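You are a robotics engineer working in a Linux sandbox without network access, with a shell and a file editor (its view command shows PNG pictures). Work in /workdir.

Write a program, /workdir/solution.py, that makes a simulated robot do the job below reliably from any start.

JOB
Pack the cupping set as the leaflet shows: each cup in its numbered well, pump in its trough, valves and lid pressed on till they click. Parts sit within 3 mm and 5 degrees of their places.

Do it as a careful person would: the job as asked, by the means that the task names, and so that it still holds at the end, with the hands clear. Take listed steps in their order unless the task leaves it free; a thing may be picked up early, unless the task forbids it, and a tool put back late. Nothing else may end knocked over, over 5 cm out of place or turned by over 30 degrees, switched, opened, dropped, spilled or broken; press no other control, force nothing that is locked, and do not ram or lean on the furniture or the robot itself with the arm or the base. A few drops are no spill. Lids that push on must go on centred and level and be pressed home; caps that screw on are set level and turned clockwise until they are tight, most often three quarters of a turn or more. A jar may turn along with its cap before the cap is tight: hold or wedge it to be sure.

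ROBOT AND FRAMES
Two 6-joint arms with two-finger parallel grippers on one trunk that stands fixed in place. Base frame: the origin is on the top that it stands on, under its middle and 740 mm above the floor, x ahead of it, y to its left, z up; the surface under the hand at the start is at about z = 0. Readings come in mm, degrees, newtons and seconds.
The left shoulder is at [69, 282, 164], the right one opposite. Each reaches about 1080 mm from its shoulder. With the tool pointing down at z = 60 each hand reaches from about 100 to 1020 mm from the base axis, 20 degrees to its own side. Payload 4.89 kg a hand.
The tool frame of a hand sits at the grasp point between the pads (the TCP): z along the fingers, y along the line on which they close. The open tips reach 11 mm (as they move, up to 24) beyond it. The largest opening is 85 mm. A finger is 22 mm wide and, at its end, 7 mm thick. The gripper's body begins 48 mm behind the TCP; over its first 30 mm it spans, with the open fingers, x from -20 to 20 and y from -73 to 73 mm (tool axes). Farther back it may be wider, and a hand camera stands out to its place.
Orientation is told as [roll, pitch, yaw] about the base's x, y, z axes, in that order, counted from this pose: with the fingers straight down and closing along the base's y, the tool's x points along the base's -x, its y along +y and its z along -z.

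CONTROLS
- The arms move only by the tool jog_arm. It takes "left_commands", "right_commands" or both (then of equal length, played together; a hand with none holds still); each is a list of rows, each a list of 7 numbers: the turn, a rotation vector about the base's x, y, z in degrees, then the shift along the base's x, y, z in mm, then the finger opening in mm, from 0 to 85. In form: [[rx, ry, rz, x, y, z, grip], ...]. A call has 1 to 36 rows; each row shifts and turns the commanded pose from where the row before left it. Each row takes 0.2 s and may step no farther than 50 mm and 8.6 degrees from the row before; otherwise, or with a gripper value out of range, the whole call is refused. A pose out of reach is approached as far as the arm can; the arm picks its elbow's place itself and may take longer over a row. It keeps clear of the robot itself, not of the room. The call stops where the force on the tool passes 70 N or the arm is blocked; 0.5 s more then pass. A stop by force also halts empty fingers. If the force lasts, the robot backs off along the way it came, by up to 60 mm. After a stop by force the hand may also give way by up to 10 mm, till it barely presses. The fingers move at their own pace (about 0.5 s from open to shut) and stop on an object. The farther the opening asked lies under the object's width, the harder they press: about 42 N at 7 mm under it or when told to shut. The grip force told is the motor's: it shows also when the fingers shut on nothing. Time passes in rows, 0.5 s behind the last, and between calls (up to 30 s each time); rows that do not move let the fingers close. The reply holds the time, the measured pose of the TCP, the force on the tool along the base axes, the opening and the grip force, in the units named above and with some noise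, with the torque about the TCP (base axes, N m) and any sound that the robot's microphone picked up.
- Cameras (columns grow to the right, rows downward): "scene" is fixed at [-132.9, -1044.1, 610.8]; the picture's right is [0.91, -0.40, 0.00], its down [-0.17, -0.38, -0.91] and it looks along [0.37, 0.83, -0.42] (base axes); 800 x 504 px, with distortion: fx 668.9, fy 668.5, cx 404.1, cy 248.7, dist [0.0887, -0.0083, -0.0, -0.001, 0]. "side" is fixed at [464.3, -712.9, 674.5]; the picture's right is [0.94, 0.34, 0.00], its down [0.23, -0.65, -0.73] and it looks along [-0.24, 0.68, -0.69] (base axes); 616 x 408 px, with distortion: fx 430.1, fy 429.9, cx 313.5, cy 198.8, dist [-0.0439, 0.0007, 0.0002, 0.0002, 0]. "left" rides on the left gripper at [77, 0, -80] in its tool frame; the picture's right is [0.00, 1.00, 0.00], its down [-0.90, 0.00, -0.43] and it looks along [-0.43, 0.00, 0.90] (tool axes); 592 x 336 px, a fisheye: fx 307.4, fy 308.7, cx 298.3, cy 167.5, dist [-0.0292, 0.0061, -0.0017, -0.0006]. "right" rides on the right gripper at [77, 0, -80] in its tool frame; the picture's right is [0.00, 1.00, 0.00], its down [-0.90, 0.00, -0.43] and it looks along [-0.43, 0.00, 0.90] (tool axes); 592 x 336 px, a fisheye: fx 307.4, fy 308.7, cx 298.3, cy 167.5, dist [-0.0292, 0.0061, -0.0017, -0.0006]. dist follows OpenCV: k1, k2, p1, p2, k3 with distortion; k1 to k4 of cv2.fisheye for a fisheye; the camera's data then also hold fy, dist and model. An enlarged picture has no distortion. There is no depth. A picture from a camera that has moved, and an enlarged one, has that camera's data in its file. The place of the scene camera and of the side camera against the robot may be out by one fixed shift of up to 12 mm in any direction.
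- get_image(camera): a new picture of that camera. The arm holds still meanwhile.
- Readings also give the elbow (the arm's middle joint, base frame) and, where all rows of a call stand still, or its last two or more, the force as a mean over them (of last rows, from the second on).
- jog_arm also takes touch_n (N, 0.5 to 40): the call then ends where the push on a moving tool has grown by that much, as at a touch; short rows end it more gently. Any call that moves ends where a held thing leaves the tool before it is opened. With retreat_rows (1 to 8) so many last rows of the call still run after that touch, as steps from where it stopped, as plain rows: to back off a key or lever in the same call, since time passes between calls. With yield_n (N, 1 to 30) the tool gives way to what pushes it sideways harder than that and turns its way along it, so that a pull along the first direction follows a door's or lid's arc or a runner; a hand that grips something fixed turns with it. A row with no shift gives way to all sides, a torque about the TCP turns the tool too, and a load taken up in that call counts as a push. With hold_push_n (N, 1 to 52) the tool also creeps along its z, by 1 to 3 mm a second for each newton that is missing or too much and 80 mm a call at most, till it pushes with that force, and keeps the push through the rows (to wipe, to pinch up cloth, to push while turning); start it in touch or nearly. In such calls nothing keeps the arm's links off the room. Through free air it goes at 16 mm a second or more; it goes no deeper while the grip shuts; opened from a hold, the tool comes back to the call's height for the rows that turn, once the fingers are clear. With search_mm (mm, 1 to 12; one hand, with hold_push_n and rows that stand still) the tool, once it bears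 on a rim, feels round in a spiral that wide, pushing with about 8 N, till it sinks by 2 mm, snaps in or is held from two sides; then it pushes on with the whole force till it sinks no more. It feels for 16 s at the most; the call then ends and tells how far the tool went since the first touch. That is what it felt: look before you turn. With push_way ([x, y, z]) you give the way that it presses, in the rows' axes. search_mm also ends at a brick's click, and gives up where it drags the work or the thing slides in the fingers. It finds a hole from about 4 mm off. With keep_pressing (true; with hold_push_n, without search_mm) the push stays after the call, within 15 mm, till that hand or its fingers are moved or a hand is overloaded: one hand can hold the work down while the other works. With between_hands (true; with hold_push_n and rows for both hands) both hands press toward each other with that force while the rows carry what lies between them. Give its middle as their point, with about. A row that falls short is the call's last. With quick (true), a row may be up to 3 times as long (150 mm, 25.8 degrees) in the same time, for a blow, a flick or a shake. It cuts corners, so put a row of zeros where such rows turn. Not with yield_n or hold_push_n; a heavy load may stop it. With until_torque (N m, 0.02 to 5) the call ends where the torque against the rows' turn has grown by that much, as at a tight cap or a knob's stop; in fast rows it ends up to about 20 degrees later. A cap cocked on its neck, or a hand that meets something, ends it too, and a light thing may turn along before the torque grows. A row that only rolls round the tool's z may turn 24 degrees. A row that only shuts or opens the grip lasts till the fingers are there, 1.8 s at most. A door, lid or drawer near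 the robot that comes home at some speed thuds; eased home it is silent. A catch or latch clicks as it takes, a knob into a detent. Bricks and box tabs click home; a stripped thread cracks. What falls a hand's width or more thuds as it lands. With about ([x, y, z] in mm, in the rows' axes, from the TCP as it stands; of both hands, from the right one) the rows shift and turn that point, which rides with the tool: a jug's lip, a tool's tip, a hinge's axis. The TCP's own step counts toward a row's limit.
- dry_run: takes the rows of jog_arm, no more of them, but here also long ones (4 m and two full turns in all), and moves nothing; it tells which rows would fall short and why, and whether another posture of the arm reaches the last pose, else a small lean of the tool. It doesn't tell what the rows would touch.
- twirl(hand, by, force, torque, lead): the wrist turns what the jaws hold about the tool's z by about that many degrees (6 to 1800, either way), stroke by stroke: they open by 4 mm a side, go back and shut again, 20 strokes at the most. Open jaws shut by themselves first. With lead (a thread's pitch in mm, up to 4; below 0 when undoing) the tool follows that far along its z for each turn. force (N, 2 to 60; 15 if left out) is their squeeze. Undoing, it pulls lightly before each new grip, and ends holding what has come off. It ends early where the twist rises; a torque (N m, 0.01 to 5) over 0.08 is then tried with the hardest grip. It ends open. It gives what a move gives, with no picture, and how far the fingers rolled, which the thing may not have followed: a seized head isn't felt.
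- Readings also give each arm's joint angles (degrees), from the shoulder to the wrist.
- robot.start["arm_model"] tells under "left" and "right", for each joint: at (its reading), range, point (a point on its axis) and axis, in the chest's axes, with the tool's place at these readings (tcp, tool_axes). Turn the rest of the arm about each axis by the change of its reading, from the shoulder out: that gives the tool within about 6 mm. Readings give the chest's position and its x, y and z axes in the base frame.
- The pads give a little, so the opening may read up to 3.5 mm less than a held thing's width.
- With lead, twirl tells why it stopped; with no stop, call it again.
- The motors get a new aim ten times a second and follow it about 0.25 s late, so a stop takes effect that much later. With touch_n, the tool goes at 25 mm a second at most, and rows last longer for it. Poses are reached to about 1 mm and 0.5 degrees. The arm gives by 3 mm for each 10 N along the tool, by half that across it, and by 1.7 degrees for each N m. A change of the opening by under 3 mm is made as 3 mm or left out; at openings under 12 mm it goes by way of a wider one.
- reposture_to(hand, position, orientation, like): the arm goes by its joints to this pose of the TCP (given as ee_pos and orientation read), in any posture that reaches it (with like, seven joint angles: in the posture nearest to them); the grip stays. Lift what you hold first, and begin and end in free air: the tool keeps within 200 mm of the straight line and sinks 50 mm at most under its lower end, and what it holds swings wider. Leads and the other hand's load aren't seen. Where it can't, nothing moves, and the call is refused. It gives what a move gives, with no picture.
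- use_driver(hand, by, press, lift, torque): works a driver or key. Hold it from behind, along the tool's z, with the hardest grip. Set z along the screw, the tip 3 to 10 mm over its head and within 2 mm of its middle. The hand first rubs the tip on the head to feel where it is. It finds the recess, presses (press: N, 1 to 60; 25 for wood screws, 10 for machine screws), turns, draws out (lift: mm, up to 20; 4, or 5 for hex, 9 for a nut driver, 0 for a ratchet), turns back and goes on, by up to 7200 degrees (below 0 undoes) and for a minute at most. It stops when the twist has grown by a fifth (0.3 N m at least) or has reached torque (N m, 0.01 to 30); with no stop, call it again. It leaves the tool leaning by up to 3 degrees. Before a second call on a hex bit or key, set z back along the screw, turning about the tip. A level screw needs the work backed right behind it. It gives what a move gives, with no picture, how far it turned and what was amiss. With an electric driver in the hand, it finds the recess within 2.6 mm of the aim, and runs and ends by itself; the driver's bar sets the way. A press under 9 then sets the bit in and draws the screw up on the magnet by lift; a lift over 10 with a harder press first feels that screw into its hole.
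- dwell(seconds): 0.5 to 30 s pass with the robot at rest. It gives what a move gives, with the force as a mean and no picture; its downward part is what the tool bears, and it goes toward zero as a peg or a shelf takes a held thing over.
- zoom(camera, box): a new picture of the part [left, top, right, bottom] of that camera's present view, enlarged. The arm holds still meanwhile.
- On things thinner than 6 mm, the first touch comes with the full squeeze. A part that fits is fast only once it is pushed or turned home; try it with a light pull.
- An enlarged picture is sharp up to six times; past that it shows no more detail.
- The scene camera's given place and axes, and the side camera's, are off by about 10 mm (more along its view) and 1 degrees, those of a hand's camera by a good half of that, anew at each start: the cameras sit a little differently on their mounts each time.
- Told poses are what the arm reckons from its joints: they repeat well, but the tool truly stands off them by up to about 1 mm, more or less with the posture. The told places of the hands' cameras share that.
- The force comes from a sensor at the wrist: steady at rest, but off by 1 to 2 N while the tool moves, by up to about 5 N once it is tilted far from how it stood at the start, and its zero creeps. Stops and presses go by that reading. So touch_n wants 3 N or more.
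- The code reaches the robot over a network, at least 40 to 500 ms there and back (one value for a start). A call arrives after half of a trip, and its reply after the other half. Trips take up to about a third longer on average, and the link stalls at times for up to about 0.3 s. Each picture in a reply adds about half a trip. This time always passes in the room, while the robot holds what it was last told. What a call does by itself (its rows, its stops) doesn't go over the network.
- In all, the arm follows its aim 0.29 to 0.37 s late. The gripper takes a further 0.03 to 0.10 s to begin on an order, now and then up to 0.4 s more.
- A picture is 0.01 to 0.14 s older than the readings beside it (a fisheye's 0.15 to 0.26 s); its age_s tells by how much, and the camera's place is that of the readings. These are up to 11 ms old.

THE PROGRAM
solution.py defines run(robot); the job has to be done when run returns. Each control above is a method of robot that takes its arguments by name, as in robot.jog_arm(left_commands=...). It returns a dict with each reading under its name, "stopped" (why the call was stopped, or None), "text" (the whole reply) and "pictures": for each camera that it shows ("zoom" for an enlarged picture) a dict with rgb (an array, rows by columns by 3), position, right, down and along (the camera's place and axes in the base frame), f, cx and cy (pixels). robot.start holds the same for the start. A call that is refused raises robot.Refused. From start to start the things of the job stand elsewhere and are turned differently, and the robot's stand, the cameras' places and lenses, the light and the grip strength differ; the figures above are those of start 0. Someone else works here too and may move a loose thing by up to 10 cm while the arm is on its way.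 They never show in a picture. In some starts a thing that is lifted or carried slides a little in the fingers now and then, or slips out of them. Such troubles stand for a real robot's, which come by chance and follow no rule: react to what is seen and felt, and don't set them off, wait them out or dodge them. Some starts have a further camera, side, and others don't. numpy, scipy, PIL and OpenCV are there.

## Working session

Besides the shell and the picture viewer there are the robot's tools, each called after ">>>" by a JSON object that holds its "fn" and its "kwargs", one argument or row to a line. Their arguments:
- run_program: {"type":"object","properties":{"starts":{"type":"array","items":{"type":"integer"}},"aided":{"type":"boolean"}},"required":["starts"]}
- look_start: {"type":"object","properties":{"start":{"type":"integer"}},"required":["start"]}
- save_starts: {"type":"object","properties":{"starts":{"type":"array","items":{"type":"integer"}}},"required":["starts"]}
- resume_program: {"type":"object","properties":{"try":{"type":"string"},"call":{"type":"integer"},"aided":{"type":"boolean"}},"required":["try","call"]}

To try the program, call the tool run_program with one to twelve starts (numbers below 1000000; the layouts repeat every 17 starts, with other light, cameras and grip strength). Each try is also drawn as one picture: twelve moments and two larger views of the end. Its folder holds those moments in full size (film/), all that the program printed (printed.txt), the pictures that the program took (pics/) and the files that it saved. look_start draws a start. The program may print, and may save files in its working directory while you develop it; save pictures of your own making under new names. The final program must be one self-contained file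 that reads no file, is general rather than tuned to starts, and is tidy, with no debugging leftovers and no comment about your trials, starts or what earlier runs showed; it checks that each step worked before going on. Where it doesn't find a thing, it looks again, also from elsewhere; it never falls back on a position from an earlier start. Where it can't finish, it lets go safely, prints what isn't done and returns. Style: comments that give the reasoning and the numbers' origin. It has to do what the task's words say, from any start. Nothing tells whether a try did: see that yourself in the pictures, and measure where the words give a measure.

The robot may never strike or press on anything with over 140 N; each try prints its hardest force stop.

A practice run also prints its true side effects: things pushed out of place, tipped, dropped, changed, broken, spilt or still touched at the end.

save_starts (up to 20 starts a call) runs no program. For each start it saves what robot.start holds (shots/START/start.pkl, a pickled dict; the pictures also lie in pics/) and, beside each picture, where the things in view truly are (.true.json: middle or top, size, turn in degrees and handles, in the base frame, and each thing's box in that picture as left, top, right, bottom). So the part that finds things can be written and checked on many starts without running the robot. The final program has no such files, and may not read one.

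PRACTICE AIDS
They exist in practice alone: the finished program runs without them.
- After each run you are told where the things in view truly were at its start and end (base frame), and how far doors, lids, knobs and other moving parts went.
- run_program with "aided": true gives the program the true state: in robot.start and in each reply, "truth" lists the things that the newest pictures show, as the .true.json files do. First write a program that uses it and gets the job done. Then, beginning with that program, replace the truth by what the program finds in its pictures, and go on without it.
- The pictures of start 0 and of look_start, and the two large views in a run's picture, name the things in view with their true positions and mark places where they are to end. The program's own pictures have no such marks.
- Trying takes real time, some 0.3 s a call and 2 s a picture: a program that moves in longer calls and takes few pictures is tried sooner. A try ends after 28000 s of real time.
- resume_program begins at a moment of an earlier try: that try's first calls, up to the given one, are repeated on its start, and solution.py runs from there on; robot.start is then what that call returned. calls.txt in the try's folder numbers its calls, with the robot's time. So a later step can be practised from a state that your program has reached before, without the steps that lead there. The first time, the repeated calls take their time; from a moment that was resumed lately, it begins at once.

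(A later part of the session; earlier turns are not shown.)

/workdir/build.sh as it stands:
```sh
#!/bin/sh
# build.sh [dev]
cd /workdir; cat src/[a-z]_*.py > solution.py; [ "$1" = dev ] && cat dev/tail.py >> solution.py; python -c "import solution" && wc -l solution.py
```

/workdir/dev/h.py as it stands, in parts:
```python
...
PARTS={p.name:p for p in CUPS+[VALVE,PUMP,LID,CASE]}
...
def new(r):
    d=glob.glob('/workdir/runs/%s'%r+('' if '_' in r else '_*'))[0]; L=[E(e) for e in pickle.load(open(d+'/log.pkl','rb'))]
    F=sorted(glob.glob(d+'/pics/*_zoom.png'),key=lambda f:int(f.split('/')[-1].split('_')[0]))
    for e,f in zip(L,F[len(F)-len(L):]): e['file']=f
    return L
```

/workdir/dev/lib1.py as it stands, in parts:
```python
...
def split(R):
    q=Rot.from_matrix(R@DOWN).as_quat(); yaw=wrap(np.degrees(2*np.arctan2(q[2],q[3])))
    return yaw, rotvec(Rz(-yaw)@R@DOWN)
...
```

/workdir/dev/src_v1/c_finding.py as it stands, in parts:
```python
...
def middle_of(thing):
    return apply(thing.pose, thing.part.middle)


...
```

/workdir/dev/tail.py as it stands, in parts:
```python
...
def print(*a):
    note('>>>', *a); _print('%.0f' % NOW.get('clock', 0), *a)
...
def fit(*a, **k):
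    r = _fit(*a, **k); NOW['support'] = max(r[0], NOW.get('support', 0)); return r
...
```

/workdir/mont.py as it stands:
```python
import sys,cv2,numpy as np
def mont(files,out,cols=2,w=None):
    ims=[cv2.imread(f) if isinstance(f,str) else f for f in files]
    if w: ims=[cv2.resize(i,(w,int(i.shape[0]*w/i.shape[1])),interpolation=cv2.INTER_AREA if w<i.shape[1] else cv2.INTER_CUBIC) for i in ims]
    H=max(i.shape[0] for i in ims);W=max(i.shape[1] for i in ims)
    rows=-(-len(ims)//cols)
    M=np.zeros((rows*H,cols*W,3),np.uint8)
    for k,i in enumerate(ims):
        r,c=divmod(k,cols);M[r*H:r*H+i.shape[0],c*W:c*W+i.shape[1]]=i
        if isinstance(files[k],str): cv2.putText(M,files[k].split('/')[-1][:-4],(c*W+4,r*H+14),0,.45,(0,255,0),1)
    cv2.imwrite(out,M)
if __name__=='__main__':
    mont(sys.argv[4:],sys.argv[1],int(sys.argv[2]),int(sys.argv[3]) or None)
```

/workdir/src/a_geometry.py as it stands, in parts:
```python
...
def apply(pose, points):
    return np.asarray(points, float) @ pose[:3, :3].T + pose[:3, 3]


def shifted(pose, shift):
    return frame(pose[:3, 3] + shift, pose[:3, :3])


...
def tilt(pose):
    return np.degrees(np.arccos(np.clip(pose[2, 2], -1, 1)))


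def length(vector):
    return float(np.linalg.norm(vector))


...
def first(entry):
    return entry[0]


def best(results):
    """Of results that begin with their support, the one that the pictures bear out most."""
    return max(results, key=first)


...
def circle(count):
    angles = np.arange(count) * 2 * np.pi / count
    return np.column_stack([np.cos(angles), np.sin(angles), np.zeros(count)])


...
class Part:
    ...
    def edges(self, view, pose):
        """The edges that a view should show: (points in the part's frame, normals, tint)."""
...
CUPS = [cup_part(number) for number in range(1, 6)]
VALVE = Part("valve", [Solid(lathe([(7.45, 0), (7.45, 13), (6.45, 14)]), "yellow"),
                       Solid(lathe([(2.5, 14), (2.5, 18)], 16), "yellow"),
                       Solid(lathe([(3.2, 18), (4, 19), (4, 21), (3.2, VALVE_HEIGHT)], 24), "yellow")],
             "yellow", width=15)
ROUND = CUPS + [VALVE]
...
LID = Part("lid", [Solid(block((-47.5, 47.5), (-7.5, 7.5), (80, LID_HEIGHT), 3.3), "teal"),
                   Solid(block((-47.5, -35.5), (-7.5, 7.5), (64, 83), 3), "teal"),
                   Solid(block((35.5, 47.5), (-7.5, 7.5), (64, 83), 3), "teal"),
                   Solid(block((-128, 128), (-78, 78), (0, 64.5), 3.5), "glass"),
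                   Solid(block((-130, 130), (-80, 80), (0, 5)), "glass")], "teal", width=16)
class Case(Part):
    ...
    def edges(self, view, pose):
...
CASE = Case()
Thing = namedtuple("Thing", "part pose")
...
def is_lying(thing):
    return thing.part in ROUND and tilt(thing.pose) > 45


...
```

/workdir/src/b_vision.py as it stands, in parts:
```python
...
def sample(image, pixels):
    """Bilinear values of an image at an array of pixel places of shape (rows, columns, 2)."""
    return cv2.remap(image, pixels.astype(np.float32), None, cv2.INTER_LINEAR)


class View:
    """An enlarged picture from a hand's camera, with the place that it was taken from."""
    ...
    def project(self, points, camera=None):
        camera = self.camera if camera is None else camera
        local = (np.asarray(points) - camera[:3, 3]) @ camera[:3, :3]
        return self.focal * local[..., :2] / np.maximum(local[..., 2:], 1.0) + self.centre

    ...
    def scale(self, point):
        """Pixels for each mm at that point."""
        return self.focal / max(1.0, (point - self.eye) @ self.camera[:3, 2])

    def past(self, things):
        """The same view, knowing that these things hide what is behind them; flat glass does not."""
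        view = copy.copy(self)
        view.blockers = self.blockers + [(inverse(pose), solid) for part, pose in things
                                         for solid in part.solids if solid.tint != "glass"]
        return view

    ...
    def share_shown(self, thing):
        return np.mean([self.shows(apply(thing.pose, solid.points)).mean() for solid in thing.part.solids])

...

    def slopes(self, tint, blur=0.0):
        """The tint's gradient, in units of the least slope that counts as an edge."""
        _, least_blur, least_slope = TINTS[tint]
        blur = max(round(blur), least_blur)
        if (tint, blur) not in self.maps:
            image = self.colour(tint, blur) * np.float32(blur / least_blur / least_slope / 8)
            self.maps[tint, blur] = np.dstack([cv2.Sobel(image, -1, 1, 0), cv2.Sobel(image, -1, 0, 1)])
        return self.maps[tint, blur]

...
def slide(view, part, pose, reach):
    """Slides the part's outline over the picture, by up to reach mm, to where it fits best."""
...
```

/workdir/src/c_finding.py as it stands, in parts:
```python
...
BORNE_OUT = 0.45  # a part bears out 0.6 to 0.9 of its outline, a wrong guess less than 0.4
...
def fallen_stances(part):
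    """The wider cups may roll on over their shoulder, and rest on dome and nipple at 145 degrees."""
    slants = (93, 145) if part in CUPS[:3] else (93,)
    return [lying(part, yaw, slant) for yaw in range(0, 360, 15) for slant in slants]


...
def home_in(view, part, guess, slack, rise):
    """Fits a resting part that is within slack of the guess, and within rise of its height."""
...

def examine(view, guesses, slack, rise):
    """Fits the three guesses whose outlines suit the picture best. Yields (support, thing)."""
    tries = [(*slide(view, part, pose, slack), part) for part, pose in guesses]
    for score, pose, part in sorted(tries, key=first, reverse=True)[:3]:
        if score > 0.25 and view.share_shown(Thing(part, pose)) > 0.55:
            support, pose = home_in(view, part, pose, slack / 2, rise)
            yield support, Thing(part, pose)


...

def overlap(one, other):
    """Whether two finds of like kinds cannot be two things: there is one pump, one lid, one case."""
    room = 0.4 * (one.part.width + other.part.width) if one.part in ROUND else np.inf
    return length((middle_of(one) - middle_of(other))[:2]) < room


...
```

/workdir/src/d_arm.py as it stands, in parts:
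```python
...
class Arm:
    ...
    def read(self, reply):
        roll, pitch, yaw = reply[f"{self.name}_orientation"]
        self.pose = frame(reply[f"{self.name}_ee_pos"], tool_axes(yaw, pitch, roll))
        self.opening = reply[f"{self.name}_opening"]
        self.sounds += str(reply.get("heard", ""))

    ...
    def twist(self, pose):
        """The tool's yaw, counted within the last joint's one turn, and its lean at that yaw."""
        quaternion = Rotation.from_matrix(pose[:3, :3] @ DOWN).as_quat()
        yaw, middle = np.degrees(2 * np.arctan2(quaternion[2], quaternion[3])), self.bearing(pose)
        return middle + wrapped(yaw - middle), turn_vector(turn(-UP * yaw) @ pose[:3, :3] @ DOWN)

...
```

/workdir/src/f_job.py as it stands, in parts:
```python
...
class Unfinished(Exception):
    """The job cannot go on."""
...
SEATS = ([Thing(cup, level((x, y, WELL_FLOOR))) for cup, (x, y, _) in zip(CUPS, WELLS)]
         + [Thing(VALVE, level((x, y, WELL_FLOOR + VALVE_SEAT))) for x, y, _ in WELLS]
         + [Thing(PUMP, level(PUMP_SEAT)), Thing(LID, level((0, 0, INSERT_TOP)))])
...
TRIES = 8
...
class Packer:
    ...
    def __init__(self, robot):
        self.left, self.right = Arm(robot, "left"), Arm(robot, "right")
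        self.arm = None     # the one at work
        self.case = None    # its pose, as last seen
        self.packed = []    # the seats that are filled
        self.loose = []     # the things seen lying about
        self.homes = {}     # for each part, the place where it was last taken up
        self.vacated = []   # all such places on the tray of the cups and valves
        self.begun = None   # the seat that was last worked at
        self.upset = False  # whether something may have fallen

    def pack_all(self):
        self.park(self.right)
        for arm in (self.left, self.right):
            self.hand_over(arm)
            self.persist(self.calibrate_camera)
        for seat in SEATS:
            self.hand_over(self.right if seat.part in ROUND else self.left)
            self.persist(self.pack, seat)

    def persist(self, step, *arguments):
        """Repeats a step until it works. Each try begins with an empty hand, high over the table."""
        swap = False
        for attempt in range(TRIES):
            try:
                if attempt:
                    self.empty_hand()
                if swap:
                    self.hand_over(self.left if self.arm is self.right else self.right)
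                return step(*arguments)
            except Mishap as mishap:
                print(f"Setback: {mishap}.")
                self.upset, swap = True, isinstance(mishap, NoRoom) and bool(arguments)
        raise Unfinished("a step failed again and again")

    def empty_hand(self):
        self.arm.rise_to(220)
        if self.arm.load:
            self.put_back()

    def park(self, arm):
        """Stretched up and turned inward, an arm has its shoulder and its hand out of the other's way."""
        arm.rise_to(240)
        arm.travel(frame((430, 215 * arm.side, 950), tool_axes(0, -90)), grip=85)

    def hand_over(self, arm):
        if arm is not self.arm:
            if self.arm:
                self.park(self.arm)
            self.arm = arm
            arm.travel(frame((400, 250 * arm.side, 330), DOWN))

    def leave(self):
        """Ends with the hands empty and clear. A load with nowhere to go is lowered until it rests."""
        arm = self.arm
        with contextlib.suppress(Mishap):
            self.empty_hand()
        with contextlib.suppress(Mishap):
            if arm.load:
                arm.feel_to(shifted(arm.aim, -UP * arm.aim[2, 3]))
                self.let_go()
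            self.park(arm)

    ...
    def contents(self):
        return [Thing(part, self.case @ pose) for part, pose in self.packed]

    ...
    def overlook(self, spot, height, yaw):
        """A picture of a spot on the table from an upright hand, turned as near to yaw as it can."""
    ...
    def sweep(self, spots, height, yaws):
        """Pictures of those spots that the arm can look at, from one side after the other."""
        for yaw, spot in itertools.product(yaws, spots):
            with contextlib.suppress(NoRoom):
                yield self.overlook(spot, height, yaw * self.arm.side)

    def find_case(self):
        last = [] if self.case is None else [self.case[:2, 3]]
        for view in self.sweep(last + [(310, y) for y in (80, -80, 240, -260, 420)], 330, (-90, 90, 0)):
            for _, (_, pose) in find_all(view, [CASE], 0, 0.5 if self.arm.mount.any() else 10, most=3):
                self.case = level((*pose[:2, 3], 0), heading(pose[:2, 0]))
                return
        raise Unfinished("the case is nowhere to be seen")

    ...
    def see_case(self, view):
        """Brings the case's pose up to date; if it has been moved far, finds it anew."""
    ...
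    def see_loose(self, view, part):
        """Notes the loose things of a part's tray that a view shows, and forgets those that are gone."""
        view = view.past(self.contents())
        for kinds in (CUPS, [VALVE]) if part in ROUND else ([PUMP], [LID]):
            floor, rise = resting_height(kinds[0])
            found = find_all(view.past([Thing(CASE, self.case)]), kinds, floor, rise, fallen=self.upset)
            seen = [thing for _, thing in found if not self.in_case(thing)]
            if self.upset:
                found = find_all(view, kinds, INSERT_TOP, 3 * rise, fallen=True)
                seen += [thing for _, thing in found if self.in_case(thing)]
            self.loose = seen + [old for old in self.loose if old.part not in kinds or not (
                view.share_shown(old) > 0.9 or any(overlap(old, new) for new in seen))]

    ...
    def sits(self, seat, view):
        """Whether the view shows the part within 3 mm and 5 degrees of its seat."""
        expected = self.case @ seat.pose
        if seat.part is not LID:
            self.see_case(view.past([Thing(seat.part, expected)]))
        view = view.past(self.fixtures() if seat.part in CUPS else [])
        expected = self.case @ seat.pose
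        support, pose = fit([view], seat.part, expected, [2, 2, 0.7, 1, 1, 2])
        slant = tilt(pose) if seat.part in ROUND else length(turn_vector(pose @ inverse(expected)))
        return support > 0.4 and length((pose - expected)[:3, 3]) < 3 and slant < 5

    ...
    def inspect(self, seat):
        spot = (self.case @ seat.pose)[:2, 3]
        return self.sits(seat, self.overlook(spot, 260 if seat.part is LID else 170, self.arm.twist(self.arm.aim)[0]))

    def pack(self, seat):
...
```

```bash
cd /workdir; python - <<'E'
s=open('src/b_vision.py').read()
s=s.replace('''    def slopes(self''','''    def share_in(self, pixels, hues, saturation):
        """The share of the pixels whose hue lies in that range, in degrees, and is that strong at least."""
        colours = sample(self.rgb, pixels[None]) * self.gains
        hue, strength, _ = cv2.cvtColor(colours.astype(np.float32), cv2.COLOR_RGB2HSV)[0].T
        return np.mean((hue > hues[0]) & (hue < hues[1]) & (strength > saturation))

    def slopes(self''')
open('src/b_vision.py','w').write(s)
s=open('src/c_finding.py').read()
a=s.index('def examine('); b=s.index('def overlap')
s=s[:a]+'''def has_colour(view, thing):
    """Small outlines also fit folds of cloth, the case's edges and the leaflet's drawings. But only
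    a cup's ring is sky blue, and only a valve is yellow with no more yellow around it."""
    part, pose = thing
    points, normals, _ = part.edges(view, pose)[0]
    if len(points) < 4:
        return False
    middle = middle_of(thing)
    inside = view.project(apply(pose, points)) - 1.2 * view.scale(middle) * normals
    if part is not VALVE:
        return view.share_in(inside, (195, 225), 0.1) > 0.4
    around = view.project(middle + np.vstack([circle(24) * radius for radius in (18, 25, 32)]))
    return view.share_in(inside, (30, 70), 0.25) > 0.5 and view.share_in(around, (30, 70), 0.25) < 0.2


def examine(view, guesses, slack, rise):
    """Fits the three guesses whose outlines suit the picture best. Yields (support, thing)."""
    tries = [(*slide(view, part, pose, slack), part) for part, pose in guesses]
    for score, pose, part in sorted(tries, key=first, reverse=True)[:3]:
        if score > 0.25 and view.share_shown(Thing(part, pose)) > 0.55:
            support, pose = home_in(view, part, pose, min(6, slack / 2), rise)
            if part not in ROUND or has_colour(view, Thing(part, pose)):
                yield support, Thing(part, pose)


def find_all(view, kinds, floor, rise, fallen=None):
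    """The things of these like kinds that a view shows, as (support, thing), the surest first.

    fallen names a kind that is also looked for lying on its side.
    """
    typical = kinds[len(kinds) // 2]
    found = []
    for poses in seeds(view, typical, stances(typical), floor, 12 if typical in ROUND else 4):
        here = list(examine(view, itertools.product(kinds, poses), 12, rise))
        if fallen in kinds and fallen in ROUND and max(map(first, here), default=0) < 0.75:
            guesses = [(fallen, shifted(pose, poses[0][:3, 3])) for pose in fallen_stances(fallen)]
            # Its colour may be strongest at one end. With more ways to fit by chance, it has to fit better.
            here += [(support - 0.1, thing) for support, thing in examine(view, guesses, 0.8 * fallen.radius, rise)]
        found += here
    kept = []
    for support, thing in sorted(found, key=first, reverse=True):
        if support > BORNE_OUT and not any(overlap(thing, other) for _, other in kept):
            kept.append((support, thing))
    return kept


'''+s[b:]
open('src/c_finding.py','w').write(s)
s=open('src/f_job.py').read()
s=s.replace(", most=3):","):")
s=s.replace("fallen=self.upset)","fallen=part if self.upset else None)").replace("3 * rise, fallen=True)","3 * rise, fallen=part)")
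open('src/f_job.py','w').write(s)
E
cat > dev/t24.py <<'E'
exec(open('/workdir/dev/h.py').read())
R=pickle.load(open('/workdir/dev/finds.pkl','rb'))
S=[]
_s=View.share_in
def si(self,*a): r=_s(self,*a); S.append(r); return r
View.share_in=si
V_={}; stats={}
for r in R:
    k=(r['run'],r['i'])
    if k not in V_:
        e=new(r['run'])[r['i']]; V_={k:e.view().past(e.contents()+[Thing(CASE,e.case)])}
    t=Thing(PARTS[r['name']],r['pose']); S.clear(); ok=has_colour(V_[k],t); ly=is_lying(t)
    if r['ok'] and S: stats.setdefault((r['name'][:3],ly),[]).append((S+[0])[:2])
    if r['s']-0.1*ly>.45 and ok!=r['ok'] and (r['ok'] or r['near']>=15): print('LOST ' if r['ok'] else 'FALSE',r['run'],r['i'],int(r['h']),r['name'],middle_of(t).round(0),'t%.0f'%tilt(r['pose']),'case',r['case'][:2].round(0),'s%.2f'%r['s'],np.array(S))
for k,v in stats.items(): print(k,np.percentile(np.array(v)[:,0],[0,2,5,20,50]),np.percentile(np.array(v)[:,1],[50,80,95,98,100]))
E
python dev/t24.py
```

```text
LOST  026_start4 30 200 cup 5 [ 318. -183.   20.] t93 case [-81. 250.] s0.62 []
LOST  026_start4 31 129 cup 4 [ 445. -263.   23.] t91 case [-216.  315.] s0.81 []
FALSE 026_start9 27 329 cup 3 [ 456. -415.   32.] t146 case [   6. -486.] s0.58 [0.85]
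FALSE 026_start9 27 329 valve [ 382. -583.   11.] t93 case [-122. -617.] s0.58 [1.   0.07]
LOST  026_start9 29 199 cup 1 [ 494. -463.   33.] t143 case [  25. -544.] s0.64 []
LOST  022_start19 39 140 valve [ 233. -249.   12.] t93 case [-221. -318.] s0.58 []
FALSE 022_start27 14 167 valve [ 336. -608.   15.] t0 case [-173. -528.] s0.58 [1.   0.15]
LOST  022_start27 62 142 valve [ 243. -471.   15.] t0 case [-211. -367.] s0.50 [0.33]
('cup', np.True_) [0.56 0.72 0.79 0.91 1.  ] [0. 0. 0. 0. 0.]
('val', np.True_) [0.55 0.63 0.64 0.82 1.  ] [0.04 0.08 0.11 0.13 0.15]
('val', np.False_) [0.33 0.69 0.74 1.   1.  ] [0.   0.06 0.11 0.14 0.18]
('cup', np.False_) [0.86 0.91 0.94 1.   1.  ] [0. 0. 0. 0. 0.]
```

```bash
cd /workdir; cat > dev/t25.py <<'E'
exec(open('/workdir/dev/h.py').read())
from multiprocessing import Pool
def job(r):
    L=new(r); out=[]
    for e in L:
        if 'inspect' not in e.tag: continue
        v0=e.view()
        for k in range(e.packed,12):
            seat=SEATS[k]
            if k>e.packed+1 and k<10 or (k==11 and e.packed<10) or (k==10 and e.packed<6): continue
            v=v0.past([Thing(CASE,e.case)]+e.contents() if seat.part in CUPS else [])
            ex=e.case@seat.pose
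            if v.share_shown(Thing(seat.part,ex))<0.5: continue
            s,p=fit([v],seat.part,ex,[2,2,.7,1,1,2])
            out.append((seat.part.name[:3],k==e.packed,s,length((p-ex)[:3,3]),(p-ex)[2,3]))
        if e.packed==11:
            v=v0.past(e.contents()+[Thing(LID,e.case@SEATS[11].pose)])
            s,p=fit([v],CASE,e.case,[3,3,.2,.03,.03,1.5]); out.append(('case',True,s,length((p-e.case)[:3,3]),0))
    return out
with Pool(2) as p: R=sum(p.map(job,[d.split('/')[-1] for d in sorted(glob.glob('/workdir/runs/02[23]_*'))]),[])
for n in ('cup','val','pum','lid','case'):
    for t in (True,False):
        A=np.array([r[2:] for r in R if r[0]==n and r[1]==t])
        if len(A): print(n,t,len(A),'support',np.percentile(A[:,0],[0,5,50,95,100]),'off',np.percentile(A[:,1],[5,50,95,100]),'dz',np.percentile(A[:,2],[0,50,100]))
E
OMP_NUM_THREADS=1 python dev/t25.py; grep -h "pic" runs/022_start19/events.txt | awk '{print $5}' | sort | uniq -c
```

```text
cup True 10 support [0.66 0.66 0.82 0.92 0.93] off [0.37 0.94 1.59 1.72] dz [-0.21  0.16  0.37]
cup False 8 support [0.1  0.11 0.17 0.6  0.75] off [0.27 0.58 2.65 3.28] dz [-0.11  0.01  0.11]
val True 10 support [0.94 0.97 1.   1.   1.  ] off [0.44 1.11 1.24 1.26] dz [-0.19 -0.16 -0.07]
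val False 8 support [0.   0.   0.09 0.16 0.17] off [0.   1.97 3.06 3.07] dz [0.   0.03 0.18]
pum True 1 support [0.92 0.92 0.92 0.92 0.92] off [1.04 1.04 1.04 1.04] dz [-0.44 -0.44 -0.44]
pum False 8 support [0.16 0.18 0.29 0.48 0.49] off [0.97 2.35 3.67 4.04] dz [-0.43 -0.07  0.41]
lid True 1 support [0.88 0.88 0.88 0.88 0.88] off [0.98 0.98 0.98 0.98] dz [0.39 0.39 0.39]
lid False 1 support [0.15 0.15 0.15 0.15 0.15] off [2.1 2.1 2.1 2.1] dz [0.02 0.02 0.02]
case True 1 support [0.52 0.52 0.52 0.52 0.52] off [0.33 0.33 0.33 0.33] dz [0. 0. 0.]
     12 calibrate_camera/overlook
      1 find_case/overlook
     24 pack/insert
     14 pack/pick
     12 persist/pack
     14 pick/grasp
      4 search/overlook
```

```bash
cd /workdir; sed -i "s/if 'inspect' not in e.tag: continue/if 'inspect' not in e.tag and e.tag!='persist\/pack': continue/; s/(p-ex)\[2,3\]))$/(p-ex)[2,3])); (k>e.packed and s>0.45 or k==e.packed and s<0.6) and print(r,e.clock,title(seat),k==e.packed,'%.2f'%s,(p-ex)[:3,3],seat.part in ROUND and has_colour(v,Thing(seat.part,p)),'shown %.2f'%v.share_shown(Thing(seat.part,ex)))/" dev/t25.py; OMP_NUM_THREADS=1 python dev/t25.py
```

```text
022_start25 400.1 pump False 0.57 [-2.28 -1.57 -0.35] False shown 0.50
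022_start26 224.0 cup 2 True 0.45 [ 0.21 -1.27 -0.15] False shown 0.61
022_start7 517.8 pump False 0.45 [-0.69 -2.19  0.54] False shown 0.51
022_start20 120.9 cup 2 False 0.82 [ 2.42 -2.37  0.1 ] False shown 0.61
022_start21 435.9 pump False 0.56 [-1.33 -2.13 -0.24] False shown 0.50
022_start23 415.0 pump False 0.46 [-0.5  -0.48  0.33] False shown 0.61
022_start28 520.1 pump False 0.45 [-1.41  1.67  1.07] False shown 0.50
023_start18 186.6 cup 2 False 0.75 [ 1.7  -2.81  0.11] False shown 0.61
023_start18 704.0 pump False 0.46 [-0.57 -2.65 -0.43] False shown 0.50
023_start20 426.0 pump False 0.49 [-3.38 -2.17  0.41] False shown 0.70
cup True 69 support [0.45 0.66 0.8  0.91 0.93] off [0.4  1.17 1.73 2.26] dz [-0.27  0.18  0.41]
cup False 51 support [0.06 0.08 0.2  0.38 0.82] off [0.19 0.7  1.81 3.39] dz [-0.37 -0.02  0.17]
val True 59 support [0.82 0.99 1.   1.   1.  ] off [0.38 0.86 1.66 1.83] dz [-0.32 -0.16  0.06]
val False 38 support [0.   0.   0.06 0.18 0.4 ] off [0.   0.97 3.09 3.31] dz [-0.12  0.    0.18]
pum True 9 support [0.73 0.76 0.84 0.9  0.92] off [0.52 0.9  1.54 1.57] dz [-0.97 -0.43  0.06]
pum False 40 support [0.08 0.18 0.32 0.49 0.57] off [0.66 2.13 3.57 4.04] dz [-1.13  0.04  1.07]
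lid True 9 support [0.83 0.83 0.88 0.93 0.94] off [0.88 1.03 1.87 2.02] dz [0.39 0.89 1.72]
lid False 6 support [0.02 0.02 0.06 0.14 0.15] off [0.52 0.89 1.9  2.1 ] dz [-0.13  0.02  0.21]
case True 9 support [0.52 0.55 0.77 0.87 0.9 ] off [0.12 0.22 0.44 0.44] dz [0. 0. 0.]
```

```bash
cd /workdir; python - <<'E'
s=open('src/f_job.py').read()
def rep(a,b):
    global s
    assert s.count(a)==1,(s.count(a),a); s=s.replace(a,b)
rep('''        self.arm = None     # the one at work
''','''        self.arm = self.right  # the one at work
''')
a=s.index('    def pack_all'); b=s.index('    def empty_hand')
s=s[:a]+'''    def pack_all(self):
        for arm in (self.left, self.right):
            self.persist([arm], self.calibrate_camera)
        for seat in SEATS:
            self.persist([self.right, self.left] if seat.part in ROUND else [self.left, self.right], self.pack, seat)

    def persist(self, arms, step, *arguments):
        """Repeats a step until it works, with the next of the arms if one has no room for it."""
        for attempt in range(TRIES):
            try:
                if attempt:
                    self.empty_hand()
                self.hand_over(arms[0])
                return step(*arguments)
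            except Mishap as mishap:
                print(f"Setback: {mishap}.")
                self.upset = True
                if isinstance(mishap, NoRoom):
                    arms.reverse()
        raise Unfinished("a step failed again and again")

'''+s[b:]
rep('''            if self.arm:
                self.park(self.arm)
''','''            self.park(self.arm)
''')
rep('''        with contextlib.suppress(Mishap):
            self.empty_hand()
        with contextlib.suppress(Mishap):
''','''        with contextlib.suppress(Mishap, arm.robot.Refused):
            self.empty_hand()
        with contextlib.suppress(Mishap, arm.robot.Refused):
''')
rep('''        expected = self.case @ seat.pose
        if seat.part is not LID:
            self.see_case(view.past([Thing(seat.part, expected)]))
''','''        self.see_case(view.past([Thing(seat.part, self.case @ seat.pose)]))
''')
rep('''        return support > 0.4 and length''','''        # The edges of an empty seat bear out up to half of an outline, and a cup's is faint on white.
        return support > (0.5 if seat.part in CUPS else 0.62) and length''')
rep('''        spot = (self.case @ seat.pose)[:2, 3]
        return self.sits(seat, self.overlook(spot, 260 if seat.part is LID else 170, self.arm.twist(self.arm.aim)[0]))
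''','''        """Whether the part sits in its seat. If it does not seem to, two other sides are looked from."""
        yaws = self.arm.side * self.arm.twist(self.arm.aim)[0] + np.array([0, 120, 240])
        views = self.sweep([(self.case @ seat.pose)[:2, 3]], 260 if seat.part is LID else 170, yaws)
        return any(self.sits(seat, view) for view in views)
''')
open('src/f_job.py','w').write(s)
E
./build.sh dev
```

```text
1546 solution.py
```

>>> {"fn": "run_program", "kwargs": {
  "starts": [35,36,46,30,31,32,33,34],
  "aided": true
}}

```text
start 35: the program ran to its end; ended at 781 s after 536 calls; force stops 0; side effects: none; picture: runs/027_start35/film.png
truly, at the start (base frame, mm): cupping case middle [258.0, 98.0, 17.0], turned -30.0 degrees; largest suction cup middle [380.0, -323.0, 36.0], turned -103.0 degrees; large suction cup middle [416.0, -168.0, 36.0], turned -103.0 degrees; middle suction cup middle [305.0, -270.0, 36.0], turned -103.0 degrees; small suction cup middle [403.0, -247.0, 36.0], turned -103.0 degrees; smallest suction cup middle [333.0, -174.0, 36.0], turned -103.0 degrees; hand suction pump middle [184.0, 371.0, 14.0], turned -87.0 degrees; yellow valve middle [244.0, -115.0, 15.0], turned 77.0 degrees; yellow valve middle [233.0, -160.0, 15.0], turned 77.0 degrees; yellow valve middle [223.0, -204.0, 15.0], turned 77.0 degrees; yellow valve middle [212.0, -249.0, 15.0], turned 77.0 degrees; yellow valve middle [202.0, -294.0, 15.0], turned 77.0 degrees; cupping case lid middle [421.0, 398.0, 62.0], turned -91.0 degrees; black pump tray middle [366.0, 399.0, 7.0], turned -91.0 degrees; cupping set leaflet middle [634.0, 98.0, 133.0], turned -90.0 degrees; black cupping tray middle [306.0, -224.0, 6.0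], turned -103.0 degrees
truly, at the end (base frame, mm): cupping case middle [258.0, 98.0, 17.0], turned -30.0 degrees; largest suction cup middle [201.0, 171.0, 38.0], turned -97.0 degrees; large suction cup middle [261.0, 139.0, 38.0], turned -103.0 degrees; middle suction cup middle [314.0, 106.0, 38.0], turned -132.0 degrees; small suction cup middle [362.0, 78.0, 38.0], turned -59.0 degrees; smallest suction cup middle [326.0, 18.0, 38.0], turned -103.0 degrees; hand suction pump middle [210.0, 80.0, 31.0], turned -30.0 degrees; yellow valve middle [201.0, 171.0, 73.0], turned 80.0 degrees; yellow valve middle [261.0, 139.0, 73.0], turned 77.0 degrees; yellow valve middle [314.0, 106.0, 73.0], turned 76.0 degrees; yellow valve middle [362.0, 78.0, 73.0], turned 74.0 degrees; yellow valve middle [326.0, 18.0, 73.0], turned 76.0 degrees; cupping case lid middle [258.0, 98.0, 74.0], turned -30.0 degrees
637 Setback: the pump has shifted too far in the fingers.
776 The cupping set is packed.

start 36: the program ran to its end; ended at 674 s after 469 calls; force stops 0; side effects: none; picture: runs/027_start36/film.png
truly, at the start (base frame, mm): cupping case middle [320.0, 130.0, 17.0], turned 22.0 degrees; largest suction cup middle [412.0, -243.0, 36.0], turned -92.0 degrees; large suction cup middle [418.0, -83.0, 36.0], turned -92.0 degrees; middle suction cup middle [329.0, -205.0, 36.0], turned -92.0 degrees; small suction cup middle [420.0, -163.0, 36.0], turned -92.0 degrees; smallest suction cup middle [337.0, -105.0, 36.0], turned -92.0 degrees; hand suction pump middle [275.0, 465.0, 18.0], turned 100.0 degrees; yellow valve middle [239.0, -64.0, 15.0], turned 88.0 degrees; yellow valve middle [237.0, -110.0, 15.0], turned 88.0 degrees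; yellow valve middle [235.0, -156.0, 15.0], turned 88.0 degrees; yellow valve middle [234.0, -202.0, 15.0], turned 88.0 degrees; yellow valve middle [232.0, -248.0, 15.0], turned 88.0 degrees; cupping case lid middle [410.0, 445.0, 62.0], turned -90.0 degrees; cupping set leaflet middle [633.0, 155.0, 133.0], turned -93.0 degrees; black pump tray middle [355.0, 445.0, 7.0], turned -90.0 degrees; black cupping tray middle [320.0, -159.0, 6.0], turned -92.0 degrees
truly, at the end (base frame, mm): cupping case middle [320.0, 130.0, 17.0], turned 22.0 degrees; largest suction cup middle [225.0, 131.0, 38.0], turned -86.0 degrees; large suction cup middle [289.0, 156.0, 38.0], turned -90.0 degrees; middle suction cup middle [348.0, 180.0, 38.0], turned -84.0 degrees; small suction cup middle [399.0, 200.0, 38.0], turned -54.0 degrees; smallest suction cup middle [425.0, 133.0, 38.0], turned -86.0 degrees; hand suction pump middle [305.0, 81.0, 31.0], turned 23.0 degrees; yellow valve middle [225.0, 131.0, 73.0], turned 94.0 degrees; yellow valve middle [289.0, 156.0, 73.0], turned 95.0 degrees; yellow valve middle [348.0, 180.0, 73.0], turned 93.0 degrees; yellow valve middle [425.0, 133.0, 73.0], turned 97.0 degrees; yellow valve middle [399.0, 200.0, 73.0], turned 95.0 degrees; cupping case lid middle [320.0, 130.0, 74.0], turned -158.0 degrees
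426 Setback: the valve is no longer under the fingers.
669 The cupping set is packed.

start 46: the program ran to its end; ended at 816 s after 466 calls; force stops 0; side effects: none; picture: runs/027_start46/film.png
truly, at the start (base frame, mm): cupping case middle [346.0, -58.0, 17.0], turned -18.0 degrees; largest suction cup middle [406.0, -463.0, 36.0], turned -90.0 degrees; large suction cup middle [406.0, -303.0, 36.0], turned -90.0 degrees; middle suction cup middle [321.0, -428.0, 36.0], turned -90.0 degrees; small suction cup middle [411.0, -383.0, 36.0], turned -90.0 degrees; smallest suction cup middle [326.0, -328.0, 36.0], turned -90.0 degrees; hand suction pump middle [181.0, 249.0, 14.0], turned -80.0 degrees; yellow valve middle [226.0, -291.0, 15.0], turned 90.0 degrees; yellow valve middle [226.0, -337.0, 15.0], turned 90.0 degrees; yellow valve middle [226.0, -383.0, 15.0], turned 90.0 degrees; yellow valve middle [226.0, -429.0, 15.0], turned 90.0 degrees; yellow valve middle [226.0, -475.0, 15.0], turned 90.0 degrees; cupping case lid middle [506.0, 300.0, 59.0], turned -166.0 degrees; yellow t-shirt middle [293.0, -671.0, 32.0], its own corners (two of the hem, then the upper outer ends) [[214.0, -675.0, 1.0], [286.0, -667.0, 1.0], [343.0, -769.0, 1.0], [238.0, -594.0, 1.0]], the middle of its top edge [377.0, -693.0, 5.0], 20% lying open; black pump tray middle [371.0, 238.0, 7.0], turned -89.0 degrees; cupping set leaflet middle [630.0, -149.0, 133.0], turned -91.0 degrees
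truly, at the end (base frame, mm): cupping case middle [347.0, -58.0, 17.0], turned -18.0 degrees; largest suction cup middle [274.0, 3.0, 38.0], turned -93.0 degrees; large suction cup middle [340.0, -18.0, 38.0], turned -80.0 degrees; middle suction cup middle [399.0, -37.0, 38.0], turned -94.0 degrees; small suction cup middle [452.0, -54.0, 38.0], turned -47.0 degrees; smallest suction cup middle [429.0, -123.0, 38.0], turned -92.0 degrees; hand suction pump middle [304.0, -87.0, 31.0], turned -18.0 degrees; yellow valve middle [274.0, 3.0, 73.0], turned 88.0 degrees; yellow valve middle [340.0, -18.0, 73.0], turned 88.0 degrees; yellow valve middle [399.0, -37.0, 73.0], turned 88.0 degrees; yellow valve middle [452.0, -54.0, 73.0], turned 88.0 degrees; yellow valve middle [429.0, -123.0, 73.0], turned 87.0 degrees; cupping case lid middle [347.0, -58.0, 74.0], turned 162.0 degrees
810 The cupping set is packed.

start 30: the program ran to its end; ended at 741 s after 470 calls; force stops 0; side effects: none; picture: runs/027_start30/film.png
truly, at the start (base frame, mm): cupping case middle [327.0, 29.0, 17.0], turned -175.0 degrees; largest suction cup middle [384.0, -361.0, 36.0], turned -100.0 degrees; large suction cup middle [411.0, -203.0, 36.0], turned -100.0 degrees; middle suction cup middle [306.0, -312.0, 36.0], turned -100.0 degrees; small suction cup middle [402.0, -283.0, 36.0], turned -100.0 degrees; smallest suction cup middle [328.0, -214.0, 36.0], turned -100.0 degrees; hand suction pump middle [237.0, 314.0, 19.0], turned -110.0 degrees; yellow valve middle [236.0, -161.0, 15.0], turned 80.0 degrees; yellow valve middle [228.0, -206.0, 15.0], turned 80.0 degrees; yellow valve middle [220.0, -252.0, 15.0], turned 80.0 degrees; yellow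 valve middle [212.0, -297.0, 15.0], turned 80.0 degrees; yellow valve middle [204.0, -342.0, 15.0], turned 80.0 degrees; cupping case lid middle [482.0, 417.0, 60.0], turned -178.0 degrees; cupping set leaflet middle [639.0, 68.0, 133.0], turned -88.0 degrees; black pump tray middle [354.0, 368.0, 7.0], turned -92.0 degrees; black cupping tray middle [304.0, -266.0, 6.0], turned -100.0 degrees
truly, at the end (base frame, mm): cupping case middle [327.0, 29.0, 17.0], turned -175.0 degrees; largest suction cup middle [418.0, 2.0, 38.0], turned -100.0 degrees; large suction cup middle [349.0, -4.0, 38.0], turned -108.0 degrees; middle suction cup middle [286.0, -11.0, 38.0], turned -95.0 degrees; small suction cup middle [232.0, -16.0, 38.0], turned -66.0 degrees; smallest suction cup middle [225.0, 56.0, 38.0], turned -96.0 degrees; hand suction pump middle [354.0, 71.0, 31.0], turned -174.0 degrees; yellow valve middle [418.0, 2.0, 73.0], turned 86.0 degrees; yellow valve middle [349.0, -4.0, 73.0], turned 86.0 degrees; yellow valve middle [286.0, -11.0, 73.0], turned 80.0 degrees; yellow valve middle [232.0, -16.0, 73.0], turned 85.0 degrees; yellow valve middle [225.0, 56.0, 73.0], turned 85.0 degrees; cupping case lid middle [327.0, 29.0, 74.0], turned 5.0 degrees
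160 Setback: the cup 3 is no longer under the fingers.
737 The cupping set is packed.

start 31: the program ran to its end; ended at 1017 s after 487 calls; force stops 0; side effects: none; picture: runs/027_start31/film.png
truly, at the start (base frame, mm): cupping case middle [247.0, -58.0, 17.0], turned 96.0 degrees; largest suction cup middle [442.0, -446.0, 36.0], turned -86.0 degrees; large suction cup middle [431.0, -286.0, 36.0], turned -86.0 degrees; middle suction cup middle [355.0, -417.0, 36.0], turned -86.0 degrees; small suction cup middle [442.0, -366.0, 36.0], turned -86.0 degrees; smallest suction cup middle [353.0, -316.0, 36.0], turned -86.0 degrees; hand suction pump middle [270.0, 249.0, 18.0], turned -90.0 degrees; yellow valve middle [251.0, -286.0, 15.0], turned 94.0 degrees; yellow valve middle [254.0, -332.0, 15.0], turned 94.0 degrees; yellow valve middle [257.0, -378.0, 15.0], turned 94.0 degrees; yellow valve middle [260.0, -424.0, 15.0], turned 94.0 degrees; yellow valve middle [263.0, -470.0, 15.0], turned 94.0 degrees; cupping case lid middle [410.0, 245.0, 62.0], turned -90.0 degrees; cupping set leaflet middle [630.0, -40.0, 133.0], turned -90.0 degrees; black pump tray middle [355.0, 245.0, 7.0], turned -90.0 degrees; black cupping tray middle [342.0, -372.0, 6.0], turned -86.0 degrees
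truly, at the end (base frame, mm): cupping case middle [247.0, -58.0, 17.0], turned 96.0 degrees; largest suction cup middle [220.0, -149.0, 38.0], turned -90.0 degrees; large suction cup middle [213.0, -80.0, 38.0], turned -50.0 degrees; middle suction cup middle [207.0, -17.0, 38.0], turned -75.0 degrees; small suction cup middle [202.0, 38.0, 38.0], turned -128.0 degrees; smallest suction cup middle [273.0, 46.0, 38.0], turned -81.0 degrees; hand suction pump middle [270.0, 249.0, 18.0], turned -90.0 degrees; yellow valve middle [286.0, -338.0, 15.0], turned 84.0 degrees; yellow valve middle [256.0, -334.0, 15.0], turned 100.0 degrees; yellow valve middle [258.0, -379.0, 15.0], turned 94.0 degrees; yellow valve middle [261.0, -424.0, 15.0], turned 94.0 degrees; yellow valve middle [264.0, -470.0, 15.0], turned 94.0 degrees; cupping case lid middle [410.0, 245.0, 62.0], turned -90.0 degrees
207 Setback: the right arm fell short.
395 Setback: the right hand has no room to grip the valve.
506 Setback: the left hand has no room to grip the valve.
613 Setback: the right hand has no room to grip the valve.
690 Setback: the valve is no longer under the fingers.
693 Setback: the left hand has no room to grip the valve.
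796 Setback: the right hand has no room to grip the valve.
903 Setback: the left hand has no room to grip the valve.
1007 Setback: the right hand has no room to grip the valve.
1007 Not finished: a step failed again and again. Still to pack: valve 1, valve 2, valve 3, valve 4, valve 5, pump, lid.

start 32: the program ran to its end; ended at 701 s after 459 calls; force stops 0; side effects: none; picture: runs/027_start32/film.png
truly, at the start (base frame, mm): cupping case middle [345.0, -36.0, 17.0], turned 166.0 degrees; largest suction cup middle [415.0, -454.0, 36.0], turned -99.0 degrees; large suction cup middle [440.0, -296.0, 36.0], turned -99.0 degrees; middle suction cup middle [337.0, -407.0, 36.0], turned -99.0 degrees; small suction cup middle [433.0, -376.0, 36.0], turned -99.0 degrees; smallest suction cup middle [357.0, -308.0, 36.0], turned -99.0 degrees; hand suction pump middle [267.0, 236.0, 18.0], turned -89.0 degrees; yellow valve middle [264.0, -257.0, 15.0], turned 81.0 degrees; yellow valve middle [257.0, -302.0, 15.0], turned 81.0 degrees; yellow valve middle [250.0, -348.0, 15.0], turned 81.0 degrees; yellow valve middle [243.0, -393.0, 15.0], turned 81.0 degrees; yellow valve middle [236.0, -439.0, 15.0], turned 81.0 degrees; cupping case lid middle [467.0, 290.0, 60.0], turned -161.0 degrees; black pump tray middle [352.0, 233.0, 7.0], turned -89.0 degrees; cupping set leaflet middle [644.0, -145.0, 133.0], turned -90.0 degrees; black cupping tray middle [334.0, -361.0, 6.0], turned -99.0 degrees
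truly, at the end (base frame, mm): cupping case middle [345.0, -36.0, 17.0], turned 166.0 degrees; largest suction cup middle [422.0, -92.0, 38.0], turned -98.0 degrees; large suction cup middle [355.0, -75.0, 38.0], turned -123.0 degrees; middle suction cup middle [293.0, -59.0, 38.0], turned -80.0 degrees; small suction cup middle [240.0, -46.0, 38.0], turned -65.0 degrees; smallest suction cup middle [258.0, 23.0, 38.0], turned -98.0 degrees; hand suction pump middle [387.0, -4.0, 35.0], turned 165.0 degrees; yellow valve middle [422.0, -92.0, 73.0], turned 82.0 degrees; yellow valve middle [355.0, -75.0, 73.0], turned 82.0 degrees; yellow valve middle [293.0, -59.0, 73.0], turned 82.0 degrees; yellow valve middle [240.0, -46.0, 73.0], turned 82.0 degrees; yellow valve middle [258.0, 23.0, 73.0], turned 82.0 degrees; cupping case lid middle [345.0, -36.0, 74.0], turned 166.0 degrees
692 The cupping set is packed.

start 33: the program ran to its end; ended at 873 s after 461 calls; force stops 0; side effects: none; picture: runs/027_start33/film.png
truly, at the start (base frame, mm): cupping case middle [298.0, 16.0, 17.0], turned 20.0 degrees; largest suction cup middle [407.0, -395.0, 36.0], turned -90.0 degrees; large suction cup middle [407.0, -235.0, 36.0], turned -90.0 degrees; middle suction cup middle [322.0, -360.0, 36.0], turned -90.0 degrees; small suction cup middle [412.0, -315.0, 36.0], turned -90.0 degrees; smallest suction cup middle [327.0, -260.0, 36.0], turned -90.0 degrees; hand suction pump middle [220.0, 309.0, 18.0], turned -84.0 degrees; yellow valve middle [227.0, -224.0, 15.0], turned 90.0 degrees; yellow valve middle [227.0, -270.0, 15.0], turned 90.0 degrees; yellow valve middle [227.0, -316.0, 15.0], turned 90.0 degrees; yellow valve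 middle [227.0, -362.0, 15.0], turned 90.0 degrees; yellow valve middle [227.0, -408.0, 15.0], turned 90.0 degrees; cupping case lid middle [359.0, 321.0, 62.0], turned -84.0 degrees; cupping set leaflet middle [588.0, -3.0, 133.0], turned -89.0 degrees; black cupping tray middle [312.0, -315.0, 6.0], turned -90.0 degrees; black pump tray middle [304.0, 315.0, 7.0], turned -84.0 degrees
truly, at the end (base frame, mm): cupping case middle [298.0, 16.0, 17.0], turned 20.0 degrees; largest suction cup middle [204.0, 20.0, 38.0], turned -86.0 degrees; large suction cup middle [268.0, 45.0, 38.0], turned -83.0 degrees; middle suction cup middle [327.0, 65.0, 38.0], turned -67.0 degrees; small suction cup middle [380.0, 83.0, 38.0], turned -49.0 degrees; smallest suction cup middle [404.0, 16.0, 38.0], turned -71.0 degrees; hand suction pump middle [283.0, -32.0, 31.0], turned 20.0 degrees; yellow valve middle [204.0, 20.0, 73.0], turned 112.0 degrees; yellow valve middle [268.0, 45.0, 73.0], turned 94.0 degrees; yellow valve middle [327.0, 65.0, 73.0], turned 95.0 degrees; yellow valve middle [380.0, 83.0, 73.0], turned 99.0 degrees; yellow valve middle [404.0, 16.0, 73.0], turned 95.0 degrees; cupping case lid middle [298.0, 16.0, 74.0], turned -160.0 degrees
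204 Setback: the cup 3 is no longer under the fingers.
867 The cupping set is packed.

start 34: the program ran to its end; ended at 696 s after 443 calls; force stops 0; side effects: none; picture: runs/027_start34/film.png
truly, at the start (base frame, mm): cupping case middle [282.0, 50.0, 17.0], turned -27.0 degrees; largest suction cup middle [387.0, -381.0, 36.0], turned -107.0 degrees; large suction cup middle [433.0, -228.0, 36.0], turned -107.0 degrees; middle suction cup middle [316.0, -323.0, 36.0], turned -107.0 degrees; small suction cup middle [415.0, -306.0, 36.0], turned -107.0 degrees; smallest suction cup middle [349.0, -229.0, 36.0], turned -107.0 degrees; hand suction pump middle [273.0, 325.0, 18.0], turned 73.0 degrees; yellow valve middle [264.0, -165.0, 15.0], turned 73.0 degrees; yellow valve middle [251.0, -209.0, 15.0], turned 73.0 degrees; yellow valve middle [238.0, -253.0, 15.0], turned 73.0 degrees; yellow valve middle [225.0, -297.0, 15.0], turned 73.0 degrees; yellow valve middle [211.0, -341.0, 15.0], turned 73.0 degrees; cupping case lid middle [421.0, 365.0, 62.0], turned -92.0 degrees; cupping set leaflet middle [635.0, 40.0, 133.0], turned -90.0 degrees; black pump tray middle [367.0, 366.0, 7.0], turned -92.0 degrees; black cupping tray middle [319.0, -277.0, 6.0], turned -107.0 degrees
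truly, at the end (base frame, mm): cupping case middle [283.0, 50.0, 17.0], turned -27.0 degrees; largest suction cup middle [220.0, 123.0, 38.0], turned -106.0 degrees; large suction cup middle [282.0, 92.0, 38.0], turned -153.0 degrees; middle suction cup middle [338.0, 64.0, 38.0], turned -94.0 degrees; small suction cup middle [386.0, 38.0, 38.0], turned -61.0 degrees; smallest suction cup middle [355.0, -25.0, 38.0], turned -102.0 degrees; hand suction pump middle [236.0, 30.0, 31.0], turned -27.0 degrees; yellow valve middle [220.0, 123.0, 73.0], turned 76.0 degrees; yellow valve middle [282.0, 92.0, 73.0], turned 79.0 degrees; yellow valve middle [338.0, 64.0, 73.0], turned 77.0 degrees; yellow valve middle [386.0, 38.0, 73.0], turned 76.0 degrees; yellow valve middle [355.0, -25.0, 73.0], turned 77.0 degrees; cupping case lid middle [283.0, 50.0, 74.0], turned -27.0 degrees
691 The cupping set is packed.
```

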